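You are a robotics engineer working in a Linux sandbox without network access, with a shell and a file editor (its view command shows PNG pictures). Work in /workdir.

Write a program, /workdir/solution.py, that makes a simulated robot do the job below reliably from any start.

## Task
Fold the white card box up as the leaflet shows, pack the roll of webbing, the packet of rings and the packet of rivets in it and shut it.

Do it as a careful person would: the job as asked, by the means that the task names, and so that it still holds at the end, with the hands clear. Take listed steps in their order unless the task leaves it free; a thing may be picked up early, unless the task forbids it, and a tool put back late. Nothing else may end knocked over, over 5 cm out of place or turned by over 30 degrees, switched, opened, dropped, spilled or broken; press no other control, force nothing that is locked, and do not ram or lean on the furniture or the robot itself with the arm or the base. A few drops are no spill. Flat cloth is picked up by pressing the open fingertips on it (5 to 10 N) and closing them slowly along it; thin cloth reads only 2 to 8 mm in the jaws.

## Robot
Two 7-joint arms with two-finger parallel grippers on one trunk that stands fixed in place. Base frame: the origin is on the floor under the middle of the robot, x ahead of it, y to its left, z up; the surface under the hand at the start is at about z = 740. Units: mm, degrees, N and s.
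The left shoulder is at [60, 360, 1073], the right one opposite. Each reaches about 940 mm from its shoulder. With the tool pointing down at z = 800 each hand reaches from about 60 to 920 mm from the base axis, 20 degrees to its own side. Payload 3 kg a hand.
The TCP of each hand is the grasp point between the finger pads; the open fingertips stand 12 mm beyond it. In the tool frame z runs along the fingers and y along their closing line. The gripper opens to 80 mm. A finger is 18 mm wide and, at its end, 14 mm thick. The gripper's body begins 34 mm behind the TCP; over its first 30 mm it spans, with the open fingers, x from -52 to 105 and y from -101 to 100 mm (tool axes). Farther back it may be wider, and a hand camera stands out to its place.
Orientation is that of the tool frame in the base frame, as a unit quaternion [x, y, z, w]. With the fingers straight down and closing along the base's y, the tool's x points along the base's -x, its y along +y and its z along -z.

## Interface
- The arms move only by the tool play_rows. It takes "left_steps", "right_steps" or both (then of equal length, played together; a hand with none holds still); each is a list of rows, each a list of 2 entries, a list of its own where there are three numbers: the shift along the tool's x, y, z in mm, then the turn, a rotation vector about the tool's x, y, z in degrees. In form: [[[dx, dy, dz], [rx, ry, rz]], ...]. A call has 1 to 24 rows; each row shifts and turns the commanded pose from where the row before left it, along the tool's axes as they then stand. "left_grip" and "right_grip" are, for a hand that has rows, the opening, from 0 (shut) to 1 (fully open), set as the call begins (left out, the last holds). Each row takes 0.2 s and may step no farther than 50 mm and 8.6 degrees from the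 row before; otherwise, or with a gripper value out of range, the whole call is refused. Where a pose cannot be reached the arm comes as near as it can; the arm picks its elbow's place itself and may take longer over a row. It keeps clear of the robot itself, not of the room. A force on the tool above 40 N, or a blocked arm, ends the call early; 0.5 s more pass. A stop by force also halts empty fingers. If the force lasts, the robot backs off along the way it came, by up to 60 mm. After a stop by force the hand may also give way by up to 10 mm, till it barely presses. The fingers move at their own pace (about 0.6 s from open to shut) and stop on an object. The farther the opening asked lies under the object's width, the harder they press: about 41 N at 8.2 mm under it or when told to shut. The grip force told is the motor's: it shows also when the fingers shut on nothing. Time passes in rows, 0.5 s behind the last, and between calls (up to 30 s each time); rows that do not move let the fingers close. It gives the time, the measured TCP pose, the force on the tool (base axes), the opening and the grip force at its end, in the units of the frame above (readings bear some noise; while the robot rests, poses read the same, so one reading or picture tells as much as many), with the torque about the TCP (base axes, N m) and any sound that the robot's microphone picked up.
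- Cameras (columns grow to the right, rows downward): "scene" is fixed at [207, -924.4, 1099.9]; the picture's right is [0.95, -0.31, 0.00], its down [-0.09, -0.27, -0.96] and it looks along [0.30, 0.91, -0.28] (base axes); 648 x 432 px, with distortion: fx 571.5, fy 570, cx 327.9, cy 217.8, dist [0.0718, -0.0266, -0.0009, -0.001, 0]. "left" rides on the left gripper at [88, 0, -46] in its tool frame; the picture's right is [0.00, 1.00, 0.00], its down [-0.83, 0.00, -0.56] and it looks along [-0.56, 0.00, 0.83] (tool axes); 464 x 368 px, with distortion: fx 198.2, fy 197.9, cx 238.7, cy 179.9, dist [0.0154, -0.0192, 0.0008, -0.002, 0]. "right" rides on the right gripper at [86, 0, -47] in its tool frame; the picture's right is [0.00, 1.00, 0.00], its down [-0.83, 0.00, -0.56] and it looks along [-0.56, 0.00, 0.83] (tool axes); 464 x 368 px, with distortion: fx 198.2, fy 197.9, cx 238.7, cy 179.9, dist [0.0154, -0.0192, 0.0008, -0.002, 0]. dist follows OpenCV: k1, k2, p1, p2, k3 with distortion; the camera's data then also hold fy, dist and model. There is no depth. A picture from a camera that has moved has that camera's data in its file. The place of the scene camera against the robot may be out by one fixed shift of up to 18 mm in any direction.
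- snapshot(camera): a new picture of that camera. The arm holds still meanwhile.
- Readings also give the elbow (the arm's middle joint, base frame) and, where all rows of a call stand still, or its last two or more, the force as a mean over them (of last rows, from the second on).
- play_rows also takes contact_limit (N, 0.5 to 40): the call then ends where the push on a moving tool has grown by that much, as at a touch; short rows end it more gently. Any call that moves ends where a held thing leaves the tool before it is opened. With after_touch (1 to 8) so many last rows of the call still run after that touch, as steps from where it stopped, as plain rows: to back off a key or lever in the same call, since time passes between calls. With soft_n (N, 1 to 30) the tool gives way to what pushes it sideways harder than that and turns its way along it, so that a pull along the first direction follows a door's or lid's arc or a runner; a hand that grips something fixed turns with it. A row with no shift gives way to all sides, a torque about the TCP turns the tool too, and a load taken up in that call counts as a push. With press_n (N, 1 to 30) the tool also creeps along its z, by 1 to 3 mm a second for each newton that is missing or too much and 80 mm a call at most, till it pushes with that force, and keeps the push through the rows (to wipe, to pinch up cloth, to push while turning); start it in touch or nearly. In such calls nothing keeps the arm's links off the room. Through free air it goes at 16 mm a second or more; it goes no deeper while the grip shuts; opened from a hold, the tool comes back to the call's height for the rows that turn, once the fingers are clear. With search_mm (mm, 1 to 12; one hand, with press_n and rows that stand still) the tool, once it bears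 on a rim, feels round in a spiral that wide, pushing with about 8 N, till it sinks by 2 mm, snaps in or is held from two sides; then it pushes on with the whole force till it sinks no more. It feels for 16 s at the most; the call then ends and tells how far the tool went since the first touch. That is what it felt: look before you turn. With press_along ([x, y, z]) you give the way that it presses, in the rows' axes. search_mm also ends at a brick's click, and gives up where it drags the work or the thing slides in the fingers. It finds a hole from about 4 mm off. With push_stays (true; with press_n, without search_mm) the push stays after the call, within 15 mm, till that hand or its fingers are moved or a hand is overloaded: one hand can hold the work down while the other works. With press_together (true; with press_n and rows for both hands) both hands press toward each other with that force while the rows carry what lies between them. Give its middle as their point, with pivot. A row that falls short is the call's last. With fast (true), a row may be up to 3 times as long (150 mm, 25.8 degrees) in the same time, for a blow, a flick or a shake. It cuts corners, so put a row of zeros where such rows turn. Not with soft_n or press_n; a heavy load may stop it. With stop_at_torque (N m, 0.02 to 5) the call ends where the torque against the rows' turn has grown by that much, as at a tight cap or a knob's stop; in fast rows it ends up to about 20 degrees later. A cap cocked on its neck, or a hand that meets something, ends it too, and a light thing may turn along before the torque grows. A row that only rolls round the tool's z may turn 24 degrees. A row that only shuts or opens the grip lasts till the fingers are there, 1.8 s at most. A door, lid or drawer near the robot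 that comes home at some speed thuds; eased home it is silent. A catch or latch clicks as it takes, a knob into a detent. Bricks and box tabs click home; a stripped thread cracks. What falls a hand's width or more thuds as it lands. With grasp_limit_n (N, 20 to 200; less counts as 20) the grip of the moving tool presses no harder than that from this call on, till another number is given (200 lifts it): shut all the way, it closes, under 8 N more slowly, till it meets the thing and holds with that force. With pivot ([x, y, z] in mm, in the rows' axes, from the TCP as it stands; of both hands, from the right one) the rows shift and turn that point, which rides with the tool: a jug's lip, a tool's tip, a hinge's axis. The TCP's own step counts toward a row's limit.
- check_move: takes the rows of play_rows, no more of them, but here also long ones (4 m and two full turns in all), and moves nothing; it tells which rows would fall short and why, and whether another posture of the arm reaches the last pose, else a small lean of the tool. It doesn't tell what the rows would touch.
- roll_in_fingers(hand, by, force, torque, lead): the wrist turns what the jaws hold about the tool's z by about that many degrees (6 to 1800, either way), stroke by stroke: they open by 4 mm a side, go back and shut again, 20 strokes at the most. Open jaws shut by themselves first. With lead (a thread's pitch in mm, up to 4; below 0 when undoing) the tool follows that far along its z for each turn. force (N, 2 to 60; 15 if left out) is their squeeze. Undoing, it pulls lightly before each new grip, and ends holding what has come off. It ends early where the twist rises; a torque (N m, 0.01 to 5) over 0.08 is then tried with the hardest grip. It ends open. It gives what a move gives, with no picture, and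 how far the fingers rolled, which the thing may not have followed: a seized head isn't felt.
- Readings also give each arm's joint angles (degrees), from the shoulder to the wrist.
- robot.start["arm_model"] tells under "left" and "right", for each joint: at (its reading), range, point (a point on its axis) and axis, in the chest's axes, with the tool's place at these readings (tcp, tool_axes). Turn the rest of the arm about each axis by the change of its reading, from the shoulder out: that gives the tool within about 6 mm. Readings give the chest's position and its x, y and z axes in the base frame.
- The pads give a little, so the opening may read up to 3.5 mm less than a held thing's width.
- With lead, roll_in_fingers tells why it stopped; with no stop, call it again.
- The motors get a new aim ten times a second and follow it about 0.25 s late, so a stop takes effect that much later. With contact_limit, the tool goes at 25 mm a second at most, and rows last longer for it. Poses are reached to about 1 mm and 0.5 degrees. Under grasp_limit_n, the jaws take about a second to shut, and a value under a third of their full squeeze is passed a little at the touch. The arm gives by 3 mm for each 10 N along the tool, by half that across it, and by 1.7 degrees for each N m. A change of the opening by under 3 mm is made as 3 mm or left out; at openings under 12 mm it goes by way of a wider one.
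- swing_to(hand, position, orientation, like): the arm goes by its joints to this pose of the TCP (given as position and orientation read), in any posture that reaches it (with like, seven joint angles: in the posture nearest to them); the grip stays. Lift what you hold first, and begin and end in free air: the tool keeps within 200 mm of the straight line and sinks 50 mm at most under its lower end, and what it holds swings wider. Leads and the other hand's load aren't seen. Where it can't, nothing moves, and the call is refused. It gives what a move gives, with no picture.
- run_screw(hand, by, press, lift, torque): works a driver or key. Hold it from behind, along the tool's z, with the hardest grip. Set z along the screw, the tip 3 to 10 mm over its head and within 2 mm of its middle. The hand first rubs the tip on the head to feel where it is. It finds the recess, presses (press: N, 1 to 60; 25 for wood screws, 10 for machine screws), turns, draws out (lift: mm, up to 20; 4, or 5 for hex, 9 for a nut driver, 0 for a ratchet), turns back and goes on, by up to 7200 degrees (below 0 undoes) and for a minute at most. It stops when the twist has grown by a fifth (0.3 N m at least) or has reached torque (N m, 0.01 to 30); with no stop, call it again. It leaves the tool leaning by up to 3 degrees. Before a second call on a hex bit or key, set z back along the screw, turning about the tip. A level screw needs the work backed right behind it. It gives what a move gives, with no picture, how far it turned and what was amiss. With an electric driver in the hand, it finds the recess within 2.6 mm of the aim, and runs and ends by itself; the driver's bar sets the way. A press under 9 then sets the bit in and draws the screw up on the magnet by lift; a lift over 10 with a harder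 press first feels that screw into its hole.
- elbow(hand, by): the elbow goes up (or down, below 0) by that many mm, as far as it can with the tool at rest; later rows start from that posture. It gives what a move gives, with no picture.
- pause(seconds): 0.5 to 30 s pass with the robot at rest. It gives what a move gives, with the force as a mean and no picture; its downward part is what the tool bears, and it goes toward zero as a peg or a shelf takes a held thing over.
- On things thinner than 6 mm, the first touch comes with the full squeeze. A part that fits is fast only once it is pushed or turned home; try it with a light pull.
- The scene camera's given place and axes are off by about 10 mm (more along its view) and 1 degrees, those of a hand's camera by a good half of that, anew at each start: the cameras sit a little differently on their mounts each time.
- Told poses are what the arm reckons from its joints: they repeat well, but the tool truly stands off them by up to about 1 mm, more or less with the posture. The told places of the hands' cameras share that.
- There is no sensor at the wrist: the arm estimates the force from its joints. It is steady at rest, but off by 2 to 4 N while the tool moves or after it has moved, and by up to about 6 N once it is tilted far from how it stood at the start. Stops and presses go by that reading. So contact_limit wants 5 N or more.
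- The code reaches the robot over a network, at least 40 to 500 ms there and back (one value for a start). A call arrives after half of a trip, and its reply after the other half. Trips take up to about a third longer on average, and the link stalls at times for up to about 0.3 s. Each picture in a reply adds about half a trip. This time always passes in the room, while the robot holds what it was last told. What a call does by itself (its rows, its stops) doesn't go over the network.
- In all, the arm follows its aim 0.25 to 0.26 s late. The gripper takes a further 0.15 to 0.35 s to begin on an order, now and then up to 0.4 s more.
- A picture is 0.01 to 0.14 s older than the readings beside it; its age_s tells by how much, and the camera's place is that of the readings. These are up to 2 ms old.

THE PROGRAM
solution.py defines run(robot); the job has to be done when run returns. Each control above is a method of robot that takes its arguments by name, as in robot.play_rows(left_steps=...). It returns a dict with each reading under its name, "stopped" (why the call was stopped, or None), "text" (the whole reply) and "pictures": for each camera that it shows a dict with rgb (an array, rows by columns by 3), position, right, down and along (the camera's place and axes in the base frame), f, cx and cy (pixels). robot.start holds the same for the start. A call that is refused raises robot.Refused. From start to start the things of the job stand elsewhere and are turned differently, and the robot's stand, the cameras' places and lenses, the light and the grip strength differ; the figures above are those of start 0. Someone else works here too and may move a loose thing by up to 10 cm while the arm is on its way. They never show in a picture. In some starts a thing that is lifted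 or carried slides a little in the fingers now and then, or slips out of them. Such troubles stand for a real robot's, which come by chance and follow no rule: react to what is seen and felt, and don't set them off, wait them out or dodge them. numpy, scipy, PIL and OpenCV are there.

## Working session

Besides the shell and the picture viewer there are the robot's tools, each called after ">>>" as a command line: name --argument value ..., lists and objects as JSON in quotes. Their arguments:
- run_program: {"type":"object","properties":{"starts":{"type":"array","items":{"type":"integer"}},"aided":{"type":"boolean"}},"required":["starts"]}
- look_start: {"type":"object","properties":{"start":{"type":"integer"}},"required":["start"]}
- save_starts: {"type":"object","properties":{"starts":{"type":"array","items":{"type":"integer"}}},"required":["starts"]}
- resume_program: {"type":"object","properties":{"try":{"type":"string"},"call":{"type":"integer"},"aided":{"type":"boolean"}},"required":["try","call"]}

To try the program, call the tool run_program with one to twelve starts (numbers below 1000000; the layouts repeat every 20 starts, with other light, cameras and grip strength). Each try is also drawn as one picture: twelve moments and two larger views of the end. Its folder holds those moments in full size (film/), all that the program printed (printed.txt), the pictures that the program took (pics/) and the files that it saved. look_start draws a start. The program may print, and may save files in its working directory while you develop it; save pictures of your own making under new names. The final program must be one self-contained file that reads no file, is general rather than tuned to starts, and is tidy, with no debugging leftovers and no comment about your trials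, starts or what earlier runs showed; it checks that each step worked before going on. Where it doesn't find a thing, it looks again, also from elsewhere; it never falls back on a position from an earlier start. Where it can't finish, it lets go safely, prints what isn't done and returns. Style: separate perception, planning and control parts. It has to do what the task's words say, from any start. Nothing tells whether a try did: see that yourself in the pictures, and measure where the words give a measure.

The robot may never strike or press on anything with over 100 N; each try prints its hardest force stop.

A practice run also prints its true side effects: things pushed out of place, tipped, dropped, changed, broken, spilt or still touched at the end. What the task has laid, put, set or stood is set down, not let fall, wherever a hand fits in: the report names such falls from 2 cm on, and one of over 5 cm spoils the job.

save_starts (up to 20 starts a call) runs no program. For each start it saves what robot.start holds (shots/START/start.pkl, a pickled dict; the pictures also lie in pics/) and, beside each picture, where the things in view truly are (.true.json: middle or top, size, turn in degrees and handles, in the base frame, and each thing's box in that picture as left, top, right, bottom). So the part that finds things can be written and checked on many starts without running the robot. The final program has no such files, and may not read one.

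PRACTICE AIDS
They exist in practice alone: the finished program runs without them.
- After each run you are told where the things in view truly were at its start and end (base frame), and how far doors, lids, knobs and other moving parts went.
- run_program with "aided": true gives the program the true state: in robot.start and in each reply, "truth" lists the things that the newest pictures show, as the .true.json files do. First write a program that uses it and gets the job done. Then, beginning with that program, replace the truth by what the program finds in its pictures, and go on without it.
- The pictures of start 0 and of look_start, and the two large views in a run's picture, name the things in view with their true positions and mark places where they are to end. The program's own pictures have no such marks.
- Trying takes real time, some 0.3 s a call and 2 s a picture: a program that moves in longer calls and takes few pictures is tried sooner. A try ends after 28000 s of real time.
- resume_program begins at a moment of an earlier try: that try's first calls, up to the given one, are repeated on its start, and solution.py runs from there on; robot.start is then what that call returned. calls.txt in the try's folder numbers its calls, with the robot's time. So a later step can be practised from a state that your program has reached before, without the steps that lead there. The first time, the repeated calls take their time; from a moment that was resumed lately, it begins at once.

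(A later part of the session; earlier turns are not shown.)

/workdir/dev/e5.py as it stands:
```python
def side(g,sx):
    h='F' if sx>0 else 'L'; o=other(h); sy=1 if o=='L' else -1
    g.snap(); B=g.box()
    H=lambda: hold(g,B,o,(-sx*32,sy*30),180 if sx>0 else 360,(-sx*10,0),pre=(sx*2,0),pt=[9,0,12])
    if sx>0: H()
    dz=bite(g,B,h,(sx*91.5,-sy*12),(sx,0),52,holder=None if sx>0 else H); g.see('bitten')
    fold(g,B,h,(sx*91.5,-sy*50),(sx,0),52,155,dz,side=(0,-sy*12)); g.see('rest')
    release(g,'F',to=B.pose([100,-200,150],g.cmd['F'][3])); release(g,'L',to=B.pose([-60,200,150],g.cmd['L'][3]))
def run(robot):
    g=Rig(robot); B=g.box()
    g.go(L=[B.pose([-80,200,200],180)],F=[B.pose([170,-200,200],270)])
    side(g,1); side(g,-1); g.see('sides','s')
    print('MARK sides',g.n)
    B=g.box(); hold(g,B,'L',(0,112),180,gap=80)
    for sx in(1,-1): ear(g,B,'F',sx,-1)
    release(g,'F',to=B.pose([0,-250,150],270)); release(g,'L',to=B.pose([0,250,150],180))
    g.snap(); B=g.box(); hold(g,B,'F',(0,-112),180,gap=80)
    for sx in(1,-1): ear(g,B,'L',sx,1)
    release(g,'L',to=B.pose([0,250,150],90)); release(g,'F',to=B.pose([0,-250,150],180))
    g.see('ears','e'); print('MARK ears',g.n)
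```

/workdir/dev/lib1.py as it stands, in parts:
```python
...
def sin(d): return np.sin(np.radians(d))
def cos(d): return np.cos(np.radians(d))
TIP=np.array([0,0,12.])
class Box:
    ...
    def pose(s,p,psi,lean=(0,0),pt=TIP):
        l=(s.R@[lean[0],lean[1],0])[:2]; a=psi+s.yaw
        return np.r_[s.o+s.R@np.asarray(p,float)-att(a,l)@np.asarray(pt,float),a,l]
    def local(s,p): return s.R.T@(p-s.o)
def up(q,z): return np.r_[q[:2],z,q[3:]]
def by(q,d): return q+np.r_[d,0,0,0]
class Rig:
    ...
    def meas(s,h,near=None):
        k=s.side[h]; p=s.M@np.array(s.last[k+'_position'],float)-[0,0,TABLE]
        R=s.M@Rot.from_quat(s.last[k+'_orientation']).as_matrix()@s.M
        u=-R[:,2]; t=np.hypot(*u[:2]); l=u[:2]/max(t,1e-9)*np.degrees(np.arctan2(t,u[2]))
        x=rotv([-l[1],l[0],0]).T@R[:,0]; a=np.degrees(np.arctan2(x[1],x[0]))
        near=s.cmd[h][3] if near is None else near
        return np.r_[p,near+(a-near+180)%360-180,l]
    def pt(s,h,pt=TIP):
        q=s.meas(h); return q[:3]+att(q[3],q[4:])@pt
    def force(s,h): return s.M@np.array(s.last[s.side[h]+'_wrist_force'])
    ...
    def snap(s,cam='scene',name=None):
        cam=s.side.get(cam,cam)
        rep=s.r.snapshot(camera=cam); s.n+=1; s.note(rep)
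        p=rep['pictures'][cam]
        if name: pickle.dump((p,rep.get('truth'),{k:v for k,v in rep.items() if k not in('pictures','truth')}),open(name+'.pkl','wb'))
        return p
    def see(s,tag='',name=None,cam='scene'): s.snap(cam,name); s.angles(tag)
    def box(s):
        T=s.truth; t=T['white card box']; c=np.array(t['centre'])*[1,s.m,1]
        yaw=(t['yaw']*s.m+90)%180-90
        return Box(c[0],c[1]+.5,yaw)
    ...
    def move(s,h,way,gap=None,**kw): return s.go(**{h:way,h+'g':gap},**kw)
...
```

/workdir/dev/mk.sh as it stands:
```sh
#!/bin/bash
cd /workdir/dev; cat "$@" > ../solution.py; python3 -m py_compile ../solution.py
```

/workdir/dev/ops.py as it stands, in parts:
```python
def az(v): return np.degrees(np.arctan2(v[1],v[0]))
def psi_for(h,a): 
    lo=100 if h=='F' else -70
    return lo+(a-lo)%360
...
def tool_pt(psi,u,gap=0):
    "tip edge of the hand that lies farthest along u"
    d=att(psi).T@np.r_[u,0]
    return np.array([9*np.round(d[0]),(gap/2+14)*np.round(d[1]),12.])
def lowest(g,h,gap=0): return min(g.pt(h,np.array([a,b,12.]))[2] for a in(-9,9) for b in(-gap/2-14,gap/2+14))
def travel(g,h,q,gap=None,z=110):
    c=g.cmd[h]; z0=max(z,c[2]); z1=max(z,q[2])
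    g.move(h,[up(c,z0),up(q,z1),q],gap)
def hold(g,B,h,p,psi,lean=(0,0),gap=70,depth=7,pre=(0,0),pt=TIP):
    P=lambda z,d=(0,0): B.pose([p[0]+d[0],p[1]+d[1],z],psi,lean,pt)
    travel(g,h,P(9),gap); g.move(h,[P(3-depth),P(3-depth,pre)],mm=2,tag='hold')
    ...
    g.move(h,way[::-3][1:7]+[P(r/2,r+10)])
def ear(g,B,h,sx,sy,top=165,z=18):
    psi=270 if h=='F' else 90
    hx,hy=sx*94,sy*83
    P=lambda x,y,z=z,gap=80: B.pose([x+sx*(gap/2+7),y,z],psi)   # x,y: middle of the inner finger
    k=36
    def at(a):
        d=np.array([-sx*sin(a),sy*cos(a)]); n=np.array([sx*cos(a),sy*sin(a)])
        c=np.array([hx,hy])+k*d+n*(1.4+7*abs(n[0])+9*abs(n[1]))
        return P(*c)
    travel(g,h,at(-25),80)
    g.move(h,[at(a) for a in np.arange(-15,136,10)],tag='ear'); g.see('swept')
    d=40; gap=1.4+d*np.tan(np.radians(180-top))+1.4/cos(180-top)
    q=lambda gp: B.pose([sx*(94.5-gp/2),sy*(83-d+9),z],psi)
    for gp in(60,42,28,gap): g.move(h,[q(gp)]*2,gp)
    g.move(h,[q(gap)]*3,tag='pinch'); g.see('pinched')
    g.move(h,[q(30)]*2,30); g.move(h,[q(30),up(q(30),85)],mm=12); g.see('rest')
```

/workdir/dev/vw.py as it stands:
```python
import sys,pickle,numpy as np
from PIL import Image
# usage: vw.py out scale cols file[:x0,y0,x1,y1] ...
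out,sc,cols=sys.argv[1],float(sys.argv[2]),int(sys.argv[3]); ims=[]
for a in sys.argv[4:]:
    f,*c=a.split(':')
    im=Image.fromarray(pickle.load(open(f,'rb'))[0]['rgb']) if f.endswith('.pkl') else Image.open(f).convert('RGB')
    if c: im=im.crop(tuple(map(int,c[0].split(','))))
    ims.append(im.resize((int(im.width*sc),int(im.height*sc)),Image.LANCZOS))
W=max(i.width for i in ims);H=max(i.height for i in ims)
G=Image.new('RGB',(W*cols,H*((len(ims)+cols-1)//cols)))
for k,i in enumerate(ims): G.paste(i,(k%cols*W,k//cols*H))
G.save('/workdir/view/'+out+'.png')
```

```bash
cd /workdir; python3 - <<'EOF'
s=open('dev/ops.py').read()
i=s.index("def hold("); j=s.index("def ear(")
s=s[:i]+'''def hold(g,B,h,p,psi,lean=(0,0),gap=70,depth=7.5,pre=(0,0),pt=TIP,z=110):
    P=lambda z,d=(0,0): B.pose([p[0]+d[0],p[1]+d[1],z],psi,lean,pt)
    travel(g,h,P(9),gap,z)
    s=np.r_[np.array([60,360 if h=='L' else -360])-P(0)[:2],0]; s/=np.linalg.norm(s)
    for k in range(3):
        r=g.move(h,[P(3.3),by(P(3-depth,pre),.28*depth*s)],mm=2,tag='hold')
        if not r['stopped']: break
        g.move(h,[P(9)])
def release(g,h,z=110,to=None):
    c=g.cmd[h]; g.move(h,[by(c,[0,0,14]),up(c,max(z,c[2]+14))]+([to] if to is not None else []))
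def bite(g,B,h,H,u,r,top=57,push=7,psi=None,holder=None):
    H=np.array(H,float); u=np.array(u,float)
    psi=psi or psi_for(h,az(u)+90 if (az(u)+90)%360 in(((270,180) if h=='F' else (90,180))) else az(u)-90)
    lead=tool_pt(psi,-u)
    P=lambda s,z: B.pose(np.r_[H+u*s,z],psi,-3*u,lead)
    travel(g,h,P(r-18,8),0)
    if holder: holder()
    g.move(h,[P(r-18,.3)],mm=2); dz=lowest(g,h)-2.6
    g.move(h,[P(r-18,7),P(r+4,7),P(r+4,2.4+dz)],mm=10)
    g.move(h,[P(r+4,.8+dz)],mm=.5); z0=lowest(g,h)-dz
    g.move(h,[P(r-push,.8+dz)],mm=1.5); f=g.force(h)
    dr=(B.local(g.pt(h,lead))[:2]-H)@u-(r-1)
    g.move(h,[P(dr+(r-push-1)*cos(a)+.5*sin(a),1.4+dz+(r-push-1)*sin(a)-.5*cos(a)) for a in np.arange(3,top+.1,3)])
    print(f'bite dz {dz:.2f} z0 {z0:.2f} dr {dr:.1f} f {f} left',(g.meas(h)-g.cmd[h])[:3])
    g.move(h,[P(r*cos(top)+3,r*sin(top)+8),P(r+8,r*sin(top)+8)],mm=10)
    return dz,dr
def fold(g,B,h,H,u,r,top,off,first=25,side=(0,0)):
    dz,dr=off
    H=np.array(H,float); u=np.array(u,float); psi=psi_for(h,az(u)); lead=tool_pt(psi,-u)
    P=lambda s,z,l=0: B.pose(np.r_[H+u*(s+dr),z+dz],psi,l*u+np.array(side)*np.clip((z-3)/25,0,1),lead)
    c=g.cmd[h]; g.move(h,[up(P(r+8,0),c[2]),P(r+8,3)])
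    way=[P(r*cos(first)+3,3)]
    for a in np.arange(first,90,5): way.append(P((r-2)*cos(a)+1.4*sin(a),max(3,1.4+r*sin(a)-np.interp(a,[25,50,90],[19,16,11]))))
    k=r-11
    for a in np.r_[np.arange(90,top,5),top]: way.append(P(k*cos(a)+1.4*sin(a),1.4+k*sin(a)-1.4*cos(a),min(8,(a-90)/4) if top<160 else 0))
    g.move(h,way,tag='fold'); g.move(h,[way[-1]]*2); g.see('peak')
    g.move(h,way[::-3][1:5]+[P(r/2,r+10)])
'''+s[j:]
open('dev/ops.py','w').write(s)
s=open('dev/e5.py').read()
s=s.replace("(-sx*32,sy*30)","(-sx*42,sy*30)").replace("pre=(sx*2,0)","pre=(sx*1.3,0)")
open('dev/e5.py','w').write(s)
EOF
dev/mk.sh lib1.py geo.py ops.py e5.py
```

```text
(no output)
```

>>> run_program --starts '[0]' --aided true

```text
start 0: the program ran to its end; ended at 209 s after 100 calls; force stops 2, the hardest at 42 N; side effects: none; picture: runs/028_start0/film.png
truly, at the start (base frame, mm): white card box middle [493.0, -49.0, 741.0], turned 0.0 degrees; roll of webbing middle [401.0, -391.0, 750.0], turned 9.0 degrees; white card box inside top [493.0, -48.0, 743.0], turned 0.0 degrees; packet of rings middle [683.0, -334.0, 750.0], turned 109.0 degrees; packet of rivets middle [546.0, 404.0, 750.0], turned -165.0 degrees; white card box lid middle [493.0, 170.0, 741.0], turned to 0.0 degrees (shut 90.0, open 0.0); white card box back wall middle [493.0, 63.0, 741.0], turned to -0.0 degrees (shut 90.0, open 0.0); white card box right lid wing middle [600.0, 173.0, 741.0], turned to 0.0 degrees (shut 90.0, open 0.0); white card box right back ear middle [610.0, 62.0, 741.0], turned to 0.0 degrees (shut 90.0, open 0.0); white card box left lid wing middle [386.0, 173.0, 741.0], turned to 0.0 degrees (shut 90.0, open 0.0); white card box lid flap middle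 [494.0, 272.0, 741.0], turned to 0.0 degrees (shut 90.0, open 0.0); white card box left back ear middle [376.0, 63.0, 741.0], turned to 0.0 degrees (shut 90.0, open 0.0); white card box inner wall middle [492.0, -219.0, 741.0], turned to -0.0 degrees (shut 90.0, open 0.0); white card box right side middle [610.0, -50.0, 741.0], turned to 0.0 degrees (shut 90.0, open 0.0); white card box wall top middle [492.0, -191.0, 741.0], turned to -0.0 degrees (shut 90.0, open 0.0); white card box front wall middle [493.0, -162.0, 741.0], turned to -0.0 degrees (shut 90.0, open 0.0)
truly, at the end (base frame, mm): white card box middle [363.0, -23.0, 742.0], turned -5.0 degrees; roll of webbing middle [401.0, -391.0, 750.0], turned 9.0 degrees; white card box inside top [364.0, -21.0, 743.0], turned -5.0 degrees; packet of rings middle [683.0, -334.0, 750.0], turned 109.0 degrees; packet of rivets middle [546.0, 404.0, 750.0], turned -165.0 degrees; white card box inner wall middle [349.0, -192.0, 742.0], turned to 0.0 degrees (shut 90.0, open 0.0); white card box wall top middle [352.0, -164.0, 742.0], turned to 0.3 degrees (shut 90.0, open 0.0); white card box right front ear middle [443.0, -142.0, 768.0], turned to 12.7 degrees (shut 90.0, open 0.0); white card box right lid wing middle [488.0, 190.0, 742.0], turned to 0.1 degrees (shut 90.0, open 0.0); white card box front wall middle [354.0, -135.0, 742.0], turned to -0.0 degrees (shut 90.0, open 0.0); white card box lid flap middle [390.0, 298.0, 742.0], turned to 0.0 degrees (shut 90.0, open 0.0); white card box left front ear middle [253.0, -126.0, 766.0], turned to -11.8 degrees (shut 90.0, open 0.0); white card box lid middle [382.0, 196.0, 741.0], turned to -0.0 degrees (shut 90.0, open 0.0); white card box right back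 ear middle [467.0, 81.0, 767.0], turned to 2.4 degrees (shut 90.0, open 0.0); white card box right side middle [459.0, -31.0, 767.0], turned to 81.2 degrees (shut 90.0, open 0.0); white card box back wall middle [373.0, 89.0, 741.0], turned to 0.0 degrees (shut 90.0, open 0.0)
truly, parts that move: white card box lid turns from 90 (shut) to 0 (open) degrees: 0 at the start, -0.1 to 0 on the way, -0 at the end; white card box back wall turns from 90 (shut) to 0 (open) degrees: -0 at the start, -0 to 0.2 on the way, 0 at the end; white card box right lid wing turns from 90 (shut) to 0 (open) degrees: 0 at the start, 0 to 0.1 on the way, 0.1 at the end; white card box right back ear turns from 90 (shut) to 0 (open) degrees: 0 at the start, -24.5 to 6.1 on the way, 2.4 at the end; white card box left lid wing turns from 90 (shut) to 0 (open) degrees: 0 at the start, 0 to 0.1 on the way, 0.1 at the end; white card box lid flap turns from 90 (shut) to 0 (open) degrees: 0 at the start, 0 to 0 on the way, 0 at the end; white card box left back ear turns from 90 (shut) to 0 (open) degrees: 0 at the start, -30.3 to 0.1 on the way, -11.2 at the end; white card box inner wall turns from 90 (shut) to 0 (open) degrees: -0 at the start, -0 to 1.1 on the way, 0 at the end

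MARK sides 42
[44] hold t=104 L: d[ 1.7 -1.   7.6] F[-1.6  0.9 15.8] g80.0 F: d[ 0.1 -0.4  0.6] F[-1.5  0.5 -1.2] g70.2  
[46] ear t=114 L: d[-0.1  6.1  8.5] F[-0.1 -0.9  3.8] g80.0 F: d[  3.4 -35.    3.9] F[-1.2  1.  -0.2] g80.0 STOP stopped in row 15 (right hand): the force on the tool passed its limit at 42 N (the readings are from after the stop); the commanded pose is now the m 
    swept iw=1 lbe=-11 ls=82 rbe=-9 rfe=16 rs=88 [([466.0, -27.0, 742.0], -8.0, 0)]
[52] pinch t=122 L: d[-0.2  0.1 -0.1] F[ 0.9 -0.8  0.4] g80.0 F: d[0.2 0.2 0.6] F[-2.4  1.   0.3] g14.0  
    pinched iw=1 lbe=-11 ls=82 rbe=-9 rfe=14 rs=81 [([437.0, 16.0, 742.0], -15.0, 0)]
    rest iw=1 lbe=-11 ls=82 rbe=-9 rfe=14 rs=81 [([437.0, 16.0, 742.0], -15.0, 0)]
[58] ear t=135 L: d[-0.1  0.  -0.1] F[ 0.1 -1.2  0.5] g80.0 F: d[ 0.3  3.  -0.1] F[-2.1  0.2 -0.5] g79.6  
    swept iw=1 lbe=-11 lfe=-12 ls=82 rbe=-9 rfe=14 rs=81 [([438.0, 16.0, 742.0], -15.0, 0)]
[64] pinch t=142 L: d[-0.2  0.1 -0.1] F[-0.3 -0.7  0.1] g80.0 F: d[ 0.5  2.2 -0.2] F[-2.4  1.1 -0.4] g13.6  
    pinched iw=1 lbe=-11 lfe=-12 ls=82 rbe=-9 rfe=14 rs=81 [([438.0, 16.0, 742.0], -15.0, 0)]
    rest iw=1 lbe=-11 lfe=-12 ls=81 rbe=-9 rfe=14 rs=81 [([438.0, 16.0, 742.0], -15.0, 0)]
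[73] hold t=160 L: d[-1.  -0.1  0.4] F[ 0.6 -0.2  0.2] g80.0 F: d[2.4 3.7 7.7] F[-3.7 -2.  23.2] g80.0  
[75] ear t=168 L: d[17.4 41.6  4.2] F[ 1.9  0.6 -0.1] g80.0 F: d[-3.4  1.5  9.4] F[-1.7  0.3  1. ] g80.0 STOP stopped in row 13 (right hand): the force on the tool passed its limit at 41 N (the readings are from after the stop); the commanded pose is now the m 
    swept fw=-1 lfe=-12 ls=81 rbe=6 rfe=13 rs=92 [([411.0, 13.0, 742.0], -8.0, 0)]
[81] pinch t=177 L: d[ 0.3 -0.6 -0.4] F[-1.  -0.5  0.3] g14.0 F: d[-0.2  0.1 -0.2] F[-2.1  0.2  1.1] g80.0  
    pinched lfe=-12 ls=81 rbe=2 rfe=13 rs=81 [([362.0, -23.0, 742.0], -5.0, 0)]
    rest lfe=-12 ls=81 rbe=2 rfe=13 rs=81 [([362.0, -23.0, 742.0], -5.0, 0)]
[87] ear t=190 L: d[ 0.  -2.8 -1.1] F[-0.1 -0.1  0.2] g80.0 F: d[ 0.1  0.1 -0.3] F[-2.7  1.1  1. ] g80.0  
    swept lbe=-11 ls=81 rbe=2 rfe=13 rs=81 [([363.0, -24.0, 742.0], -5.0, 0)]
[93] pinch t=199 L: d[-0.2 -2.4 -1.4] F[ 1.1 -1.  -0.7] g14.0 F: d[ 0.1  0.1 -0.3] F[-2.5  0.   1. ] g80.0  
    pinched lbe=-11 ls=81 rbe=2 rfe=13 rs=81 [([363.0, -24.0, 742.0], -5.0, 0)]
    rest lbe=-11 lfe=-12 ls=81 rbe=2 rfe=13 rs=81 [([363.0, -23.0, 742.0], -5.0, 0)]
    ears lfe=-12 rbe=2 rfe=13 rs=81 [([363.0, -23.0, 742.0], -5.0, 0)]
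MARK ears 100
```

```bash
cd /workdir; cut -c1-200 runs/028_start0/printed.txt | head -14; ls runs/028_start0/pics | tr '\n' ' '; python3 dev/vw.py a 2 2 runs/028_start0/s.pkl:200,150,480,360 runs/028_start0/pics/*47*_scene.png:200,150,480,360
```

```text
[4] hold t=9 L: d[-0.2 -1.4  7.3] F[-1.6  1.9 16.6] g70.0 F: d[-0.2 -0.6  0.5] F[-2.4 -0.5  0.8] g80.0  
bite dz 0.13 z0 0.90 dr -2.0 f [ 5.4  0.1 -0.1] left [ 4.1 -2.6  4. ]
    bitten rs=23 [([491.0, -50.0, 741.0], -1.0, 0)]
[15] fold t=42 L: d[-1.2 -1.8  7.4] F[-4.3 -2.  15.8] g70.0 F: d[ 4.2 -1.   7.3] F[ 4.7 -3.1 13.9] g0.0  
    peak rbe=-24 rfe=-24 rs=145 [([491.0, -50.0, 741.0], -1.0, 0)]
    rest rbe=-9 rfe=-9 rs=81 [([491.0, -50.0, 741.0], -1.0, 0)]
[25] hold t=62 L: d[-0.6  0.6  0.1] F[ 0.3 -0.6 -0.2] g0.0 F: d[3.2 0.8 7.6] F[-0.4  0.  16.5] g70.0  
bite dz -0.02 z0 0.89 dr -2.0 f [-9.3  1.8  3. ] left [-4.4  1.1  2.4]
    bitten ls=22 rbe=-9 rfe=-9 rs=81 [([493.0, -50.0, 741.0], -1.0, 0)]
[35] fold t=88 L: d[-3.5 -0.3  5.8] F[-10.8   2.6  13.4] g0.0 F: d[4.1 0.6 7.6] F[ 3.9  1.3 13.2] g70.2  
    peak lbe=-30 lfe=-30 ls=148 rbe=-9 rfe=-9 rs=81 [([493.0, -49.0, 741.0], -2.0, 0)]
    rest lbe=-12 lfe=-12 ls=82 rbe=-9 rfe=-9 rs=81 [([493.0, -50.0, 741.0], -2.0, 0)]
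    sides lbe=-12 rbe=-9 rfe=-9 [([492.0, -50.0, 742.0], -2.0, 0)]
MARK sides 42
000_left.json 000_left.png 000_right.json 000_right.png 000_scene.json 000_scene.png 002_scene.json 002_scene.png 016_scene.json 016_scene.png 022_scene.json 022_scene.png 024_scene.json 024_scene.png 028_scene.json 028_scene.png 041_scene.json 041_scene.png 047_scene.json 047_scene.png 049_scene.json 049_scene.png 053_scene.json 053_scene.png 060_scene.json 060_scene.png 067_scene.json 067_scene.png 070_scene.json 070_scene.png 074_scene.json 074_scene.png 080_scene.json 080_scene.png 083_scene.json 083_scene.png 086_scene.json 086_scene.png 092_scene.json 092_scene.png 098_scene.json 098_scene.png 101_scene.json 101_scene.png 104_scene.json 104_scene.png 110_scene.json 110_scene.png 113_scene.json 113_scene.png 116_scene.json 116_scene.png Traceback (most recent call last):
  File "/workdir/dev/vw.py", line 7, in <module>
    im=Image.fromarray(pickle.load(open(f,'rb'))[0]['rgb']) if f.endswith('.pkl') else Image.open(f).convert('RGB')
                                                                                       ~~~~~~~~~~^^^
    fp = builtins.open(filename, "rb")
FileNotFoundError: [Errno 2] No such file or directory: 'runs/028_start0/pics/*47*_scene.png'
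```

```bash
cd /workdir; python3 dev/vw.py a 2 2 runs/028_start0/s.pkl:200,150,480,360 runs/028_start0/pics/047_scene.png:200,150,480,360 runs/028_start0/pics/049_scene.png:200,150,480,360 runs/028_start0/pics/053_scene.png:200,150,480,360; cat runs/028_start0/pics/049_scene.json | head -c 600; ls runs/028_start0/film
```

```text
{"position": [207.0, -924.4, 1099.9], "right": [0.95, -0.3123, 0.0], "down": [-0.0886, -0.2695, -0.9589], "along": [0.2995, 0.911, -0.2837], "f": 571.5, "cx": 327.9, "cy": 217.8, "fy": 570.0, "dist": [0.0718, -0.0266, -0.0009, -0.001, 0], "model": "radial", "age_s": 0.109}00_0s.png
01_23s.png
02_40s.png
03_51s.png
04_77s.png
05_92s.png
06_110s.png
07_123s.png
08_143s.png
09_168s.png
10_191s.png
11_209s.png
```

View /workdir/view/a.png

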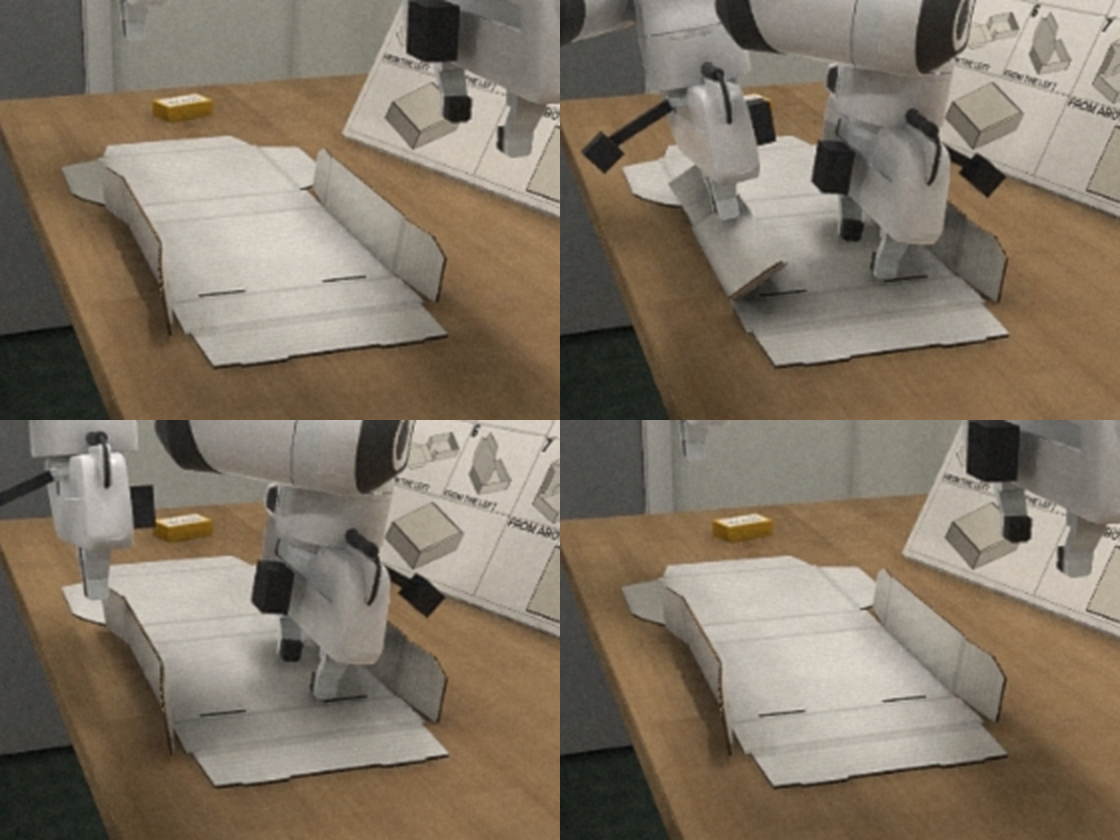

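```bash
cd /workdir; python3 dev/vw.py a 2 2 runs/028_start0/film/06_110s.png:200,150,480,360 runs/028_start0/pics/060_scene.png:200,150,480,360 runs/028_start0/pics/067_scene.png:200,150,480,360 runs/028_start0/film/09_168s.png:200,150,480,360
```

```text
(no output)
```

View /workdir/view/a.png

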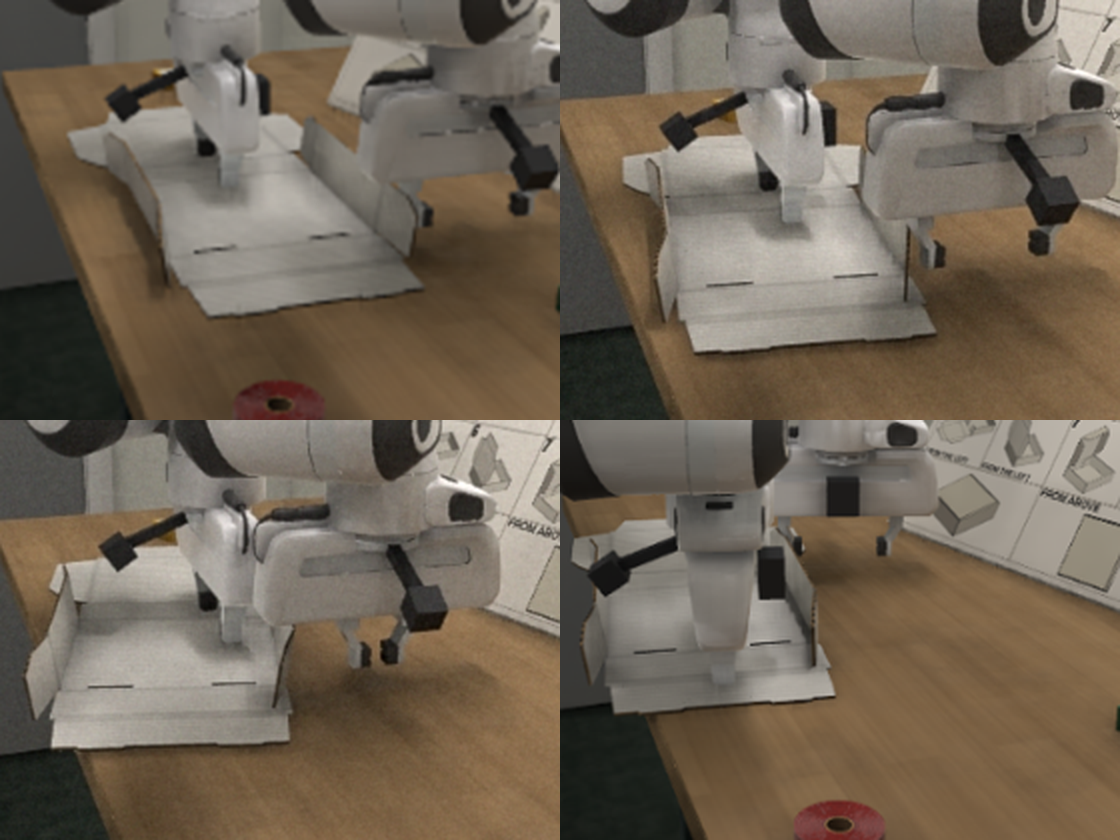

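```bash
cd /workdir; python3 - <<'EOF'
s=open('dev/ops.py').read()
j=s.index("def ear(")
s=s[:j]+'''def ear(g,B,h,sx,sy,top=165,z=13):
    psi=270 if h=='F' else 90
    H=np.array([sx*92.5,sy*83]); k=42
    d=lambda a:np.array([-sx*sin(a),sy*cos(a)]); n=lambda a:np.array([sx*cos(a),sy*sin(a)])
    def at(a):
        r=np.clip(a,0,90); e=abs(a-r)
        c=H+k*d(a)+n(a)*(1.4+9*cos(e)+7*sin(e))
        return B.pose(np.r_[c-47*d(r),z],psi+sx*sy*(r-90))
    travel(g,h,at(-30),80)
    for a0,a1 in((-20,31),(35,91),(100,131)):
        g.move(h,[at(a) for a in np.arange(a0,a1,7 if a0==35 else 10)],tag='ear'); g.see('swept')
    D=40; gap=1.4+D*np.tan(np.radians(180-top))+1.4/cos(180-top)
    q=lambda gp: B.pose([sx*(94.5-gp/2),sy*(83-D+9),z+3],psi)
    for gp in(56,40,27,gap): g.move(h,[q(gp)]*2,gp)
    g.move(h,[q(gap)]*3,tag='pinch'); g.see('pinched')
    g.move(h,[q(34)]*2,34); g.move(h,[q(34),up(q(34),85)],mm=12); g.see('rest')
'''
open('dev/ops.py','w').write(s)
EOF
cat > dev/e6.py <<'EOF'
def run(robot):
    g=Rig(robot); g.snap(); B=g.box(); hold(g,B,'L',(0,112),180,gap=80)
    for sx in(1,-1): ear(g,B,'F',sx,-1)
    release(g,'F',to=B.pose([0,-250,150],270)); release(g,'L',to=B.pose([0,250,150],180))
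    g.snap(); B=g.box(); hold(g,B,'F',(0,-112),180,gap=80)
    for sx in(1,-1): ear(g,B,'L',sx,1)
    release(g,'L',to=B.pose([0,250,150],90)); release(g,'F',to=B.pose([0,-250,150],180))
    g.see('ears','e'); print('MARK ears',g.n)
EOF
dev/mk.sh lib1.py geo.py ops.py e6.py
```

```text
(no output)
```

>>> resume_program --try "028_start0" --call 42 --aided true

```text
start 0: the program ran to its end; ended at 130 s after 19 calls; force stops 1, the hardest at 40 N; side effects: set box lid is still touched; picture: runs/029_start0/film.png
truly, at the start (base frame, mm): white card box middle [493.0, -49.0, 741.0], turned 0.0 degrees; roll of webbing middle [401.0, -391.0, 750.0], turned 9.0 degrees; white card box inside top [493.0, -48.0, 743.0], turned 0.0 degrees; packet of rings middle [683.0, -334.0, 750.0], turned 109.0 degrees; packet of rivets middle [546.0, 404.0, 750.0], turned -165.0 degrees; white card box lid middle [493.0, 170.0, 741.0], turned to 0.0 degrees (shut 90.0, open 0.0); white card box back wall middle [493.0, 63.0, 741.0], turned to -0.0 degrees (shut 90.0, open 0.0); white card box right lid wing middle [600.0, 173.0, 741.0], turned to 0.0 degrees (shut 90.0, open 0.0); white card box right back ear middle [610.0, 62.0, 741.0], turned to 0.0 degrees (shut 90.0, open 0.0); white card box left lid wing middle [386.0, 173.0, 741.0], turned to 0.0 degrees (shut 90.0, open 0.0); white card box lid flap middle [494.0, 272.0, 741.0], turned to 0.0 degrees (shut 90.0, open 0.0); white card box left back ear middle [376.0, 63.0, 741.0], turned to 0.0 degrees (shut 90.0, open 0.0); white card box inner wall middle [492.0, -219.0, 741.0], turned to -0.0 degrees (shut 90.0, open 0.0); white card box right side middle [610.0, -50.0, 741.0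], turned to 0.0 degrees (shut 90.0, open 0.0); white card box wall top middle [492.0, -191.0, 741.0], turned to -0.0 degrees (shut 90.0, open 0.0); white card box front wall middle [493.0, -162.0, 741.0], turned to -0.0 degrees (shut 90.0, open 0.0)
truly, at the end (base frame, mm): white card box middle [478.0, -103.0, 742.0], turned 14.0 degrees; roll of webbing middle [401.0, -391.0, 750.0], turned 9.0 degrees; white card box inside top [477.0, -101.0, 743.0], turned 14.0 degrees; packet of rings middle [683.0, -334.0, 750.0], turned 109.0 degrees; packet of rivets middle [546.0, 404.0, 750.0], turned -165.0 degrees; white card box right back ear middle [547.0, 29.0, 766.0], turned to -8.6 degrees (shut 90.0, open 0.0); white card box right side middle [570.0, -80.0, 767.0], turned to 81.4 degrees (shut 90.0, open 0.0); white card box back wall middle [450.0, 6.0, 742.0], turned to 0.0 degrees (shut 90.0, open 0.0); white card box right front ear middle [562.0, -163.0, 771.0], turned to 98.5 degrees (shut 90.0, open 0.0); white card box right lid wing middle [527.0, 139.0, 742.0], turned to 0.2 degrees (shut 90.0, open 0.0); white card box lid middle [424.0, 110.0, 741.0], turned to 0.0 degrees (shut 90.0, open 0.0); white card box front wall middle [505.0, -212.0, 742.0], turned to -0.0 degrees (shut 90.0, open 0.0); white card box left back ear middle [352.0, -20.0, 766.0], turned to -11.9 degrees (shut 90.0, open 0.0); white card box wall top middle [512.0, -240.0, 741.0], turned to 0.0 degrees (shut 90.0, open 0.0); white card box lid flap middle [399.0, 209.0, 742.0], turned to 0.0 degrees (shut 90.0, open 0.0); white card box left lid wing middle [320.0, 87.0, 742.0], turned to 0.1 degrees (shut 90.0, open 0.0)
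truly, parts that move: white card box lid turns from 90 (shut) to 0 (open) degrees: 0 at the start, -0.1 to 0.2 on the way, 0 at the end; white card box back wall turns from 90 (shut) to 0 (open) degrees: -0 at the start, -0 to 1.3 on the way, 0 at the end; white card box right lid wing turns from 90 (shut) to 0 (open) degrees: 0 at the start, 0 to 0.2 on the way, 0.2 at the end; white card box right back ear turns from 90 (shut) to 0 (open) degrees: 0 at the start, -24.5 to 0.1 on the way, -8.6 at the end; white card box left lid wing turns from 90 (shut) to 0 (open) degrees: 0 at the start, 0 to 0.1 on the way, 0.1 at the end; white card box lid flap turns from 90 (shut) to 0 (open) degrees: 0 at the start, 0 to 0 on the way, 0 at the end; white card box left back ear turns from 90 (shut) to 0 (open) degrees: 0 at the start, -30.3 to 0.1 on the way, -11.9 at the end; white card box inner wall turns from 90 (shut) to 0 (open) degrees: -0 at the start, -0 to -0 on the way, 0 at the end
[3] hold t=105 L: d[ 1.3 -2.2  7.3] F[-2.2  0.2 17.4] g79.8 F: d[-0.3 -0.1  0.2] F[-3.4  0.   0.7] g70.2  
[5] ear t=111 L: d[ 1.4 -2.2  7.3] F[-1.9  0.  17.4] g80.0 F: d[ 0.4 -0.9 -0.6] F[-2.4  0.7 -1.4] g80.0  
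    swept lbe=-12 ls=82 rbe=-9 rfe=30 rs=90 [([492.0, -50.0, 741.0], -2.0, 0)]
[7] ear t=114 L: d[ 1.4 -2.2  7.3] F[-1.8  0.  17.3] g80.0 F: d[ 0.7 -0.5 -0.2] F[-2.6  0.   0. ] g80.0  
    swept lbe=-12 ls=82 rbe=-9 rfe=85 rs=89 [([492.0, -50.0, 741.0], -2.0, 0)]
[9] ear t=116 L: d[ 1.4 -2.2  7.3] F[-2.3  0.3 18.4] g80.0 F: d[ 0.4 -0.4 -0.9] F[-3.8  0.  -1.4] g80.0  
    swept lbe=-12 ls=82 rbe=-9 rfe=129 rs=84 [([492.0, -50.0, 741.0], -2.0, 0)]
[12]  t=120 L: d[ 2.2 -2.4  7.7] F[-0.1 -0.9  0.1] g80.0 F: d[-2.4  2.3 -0.4] F[-1.1  1.   0. ] g38.8 STOP stopped in row 2 (left hand): the force on the tool passed its limit at 40 N (the readings are from after the stop); the commanded pose is now the mea 
[15] pinch t=125 L: d[-0.2  0.   0. ] F[-0.1 -0.9 -0.1] g80.0 F: d[ 0.2 -0.1 -0.5] F[-3.  -0.7 -0.4] g14.6  
    pinched bw=1 lbe=-12 rbe=-9 rfe=172 rs=88 [([485.0, -103.0, 743.0], 15.0, 1)]
    rest lbe=-12 rbe=-9 rfe=98 rs=81 [([478.0, -103.0, 742.0], 14.0, 0)]
HANDS TOO CLOSE 6.177283526655238 None
```

```bash
cd /workdir; ls; ls dev runs; wc -l dev/*.py
```

```text
__pycache__
dev
pics
runs
shots
solution.py
start0
view
dev:
cam.py
e1.py
e2.py
e3.py
e4.py
e5.py
e6.py
geo.py
lib0.py
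lib1.py
mk.sh
ops.py
vw.py

runs:
002_start0
003_start0
004_start0
005_start0
006_start0
007_start0
008_start0
009_start0
010_start0
011_start0
012_start0
013_start0
014_start0
015_start0
016_start0
017_start0
018_start0
019_start0
020_start0
021_start0
022_start0
023_start0
024_start0
025_start0
026_start0
027_start0
028_start0
029_start0
   14 dev/cam.py
   16 dev/e1.py
   23 dev/e2.py
   19 dev/e3.py
   25 dev/e4.py
   20 dev/e5.py
    8 dev/e6.py
   63 dev/geo.py
   63 dev/lib0.py
   96 dev/lib1.py
   66 dev/ops.py
   13 dev/vw.py
  426 total
```

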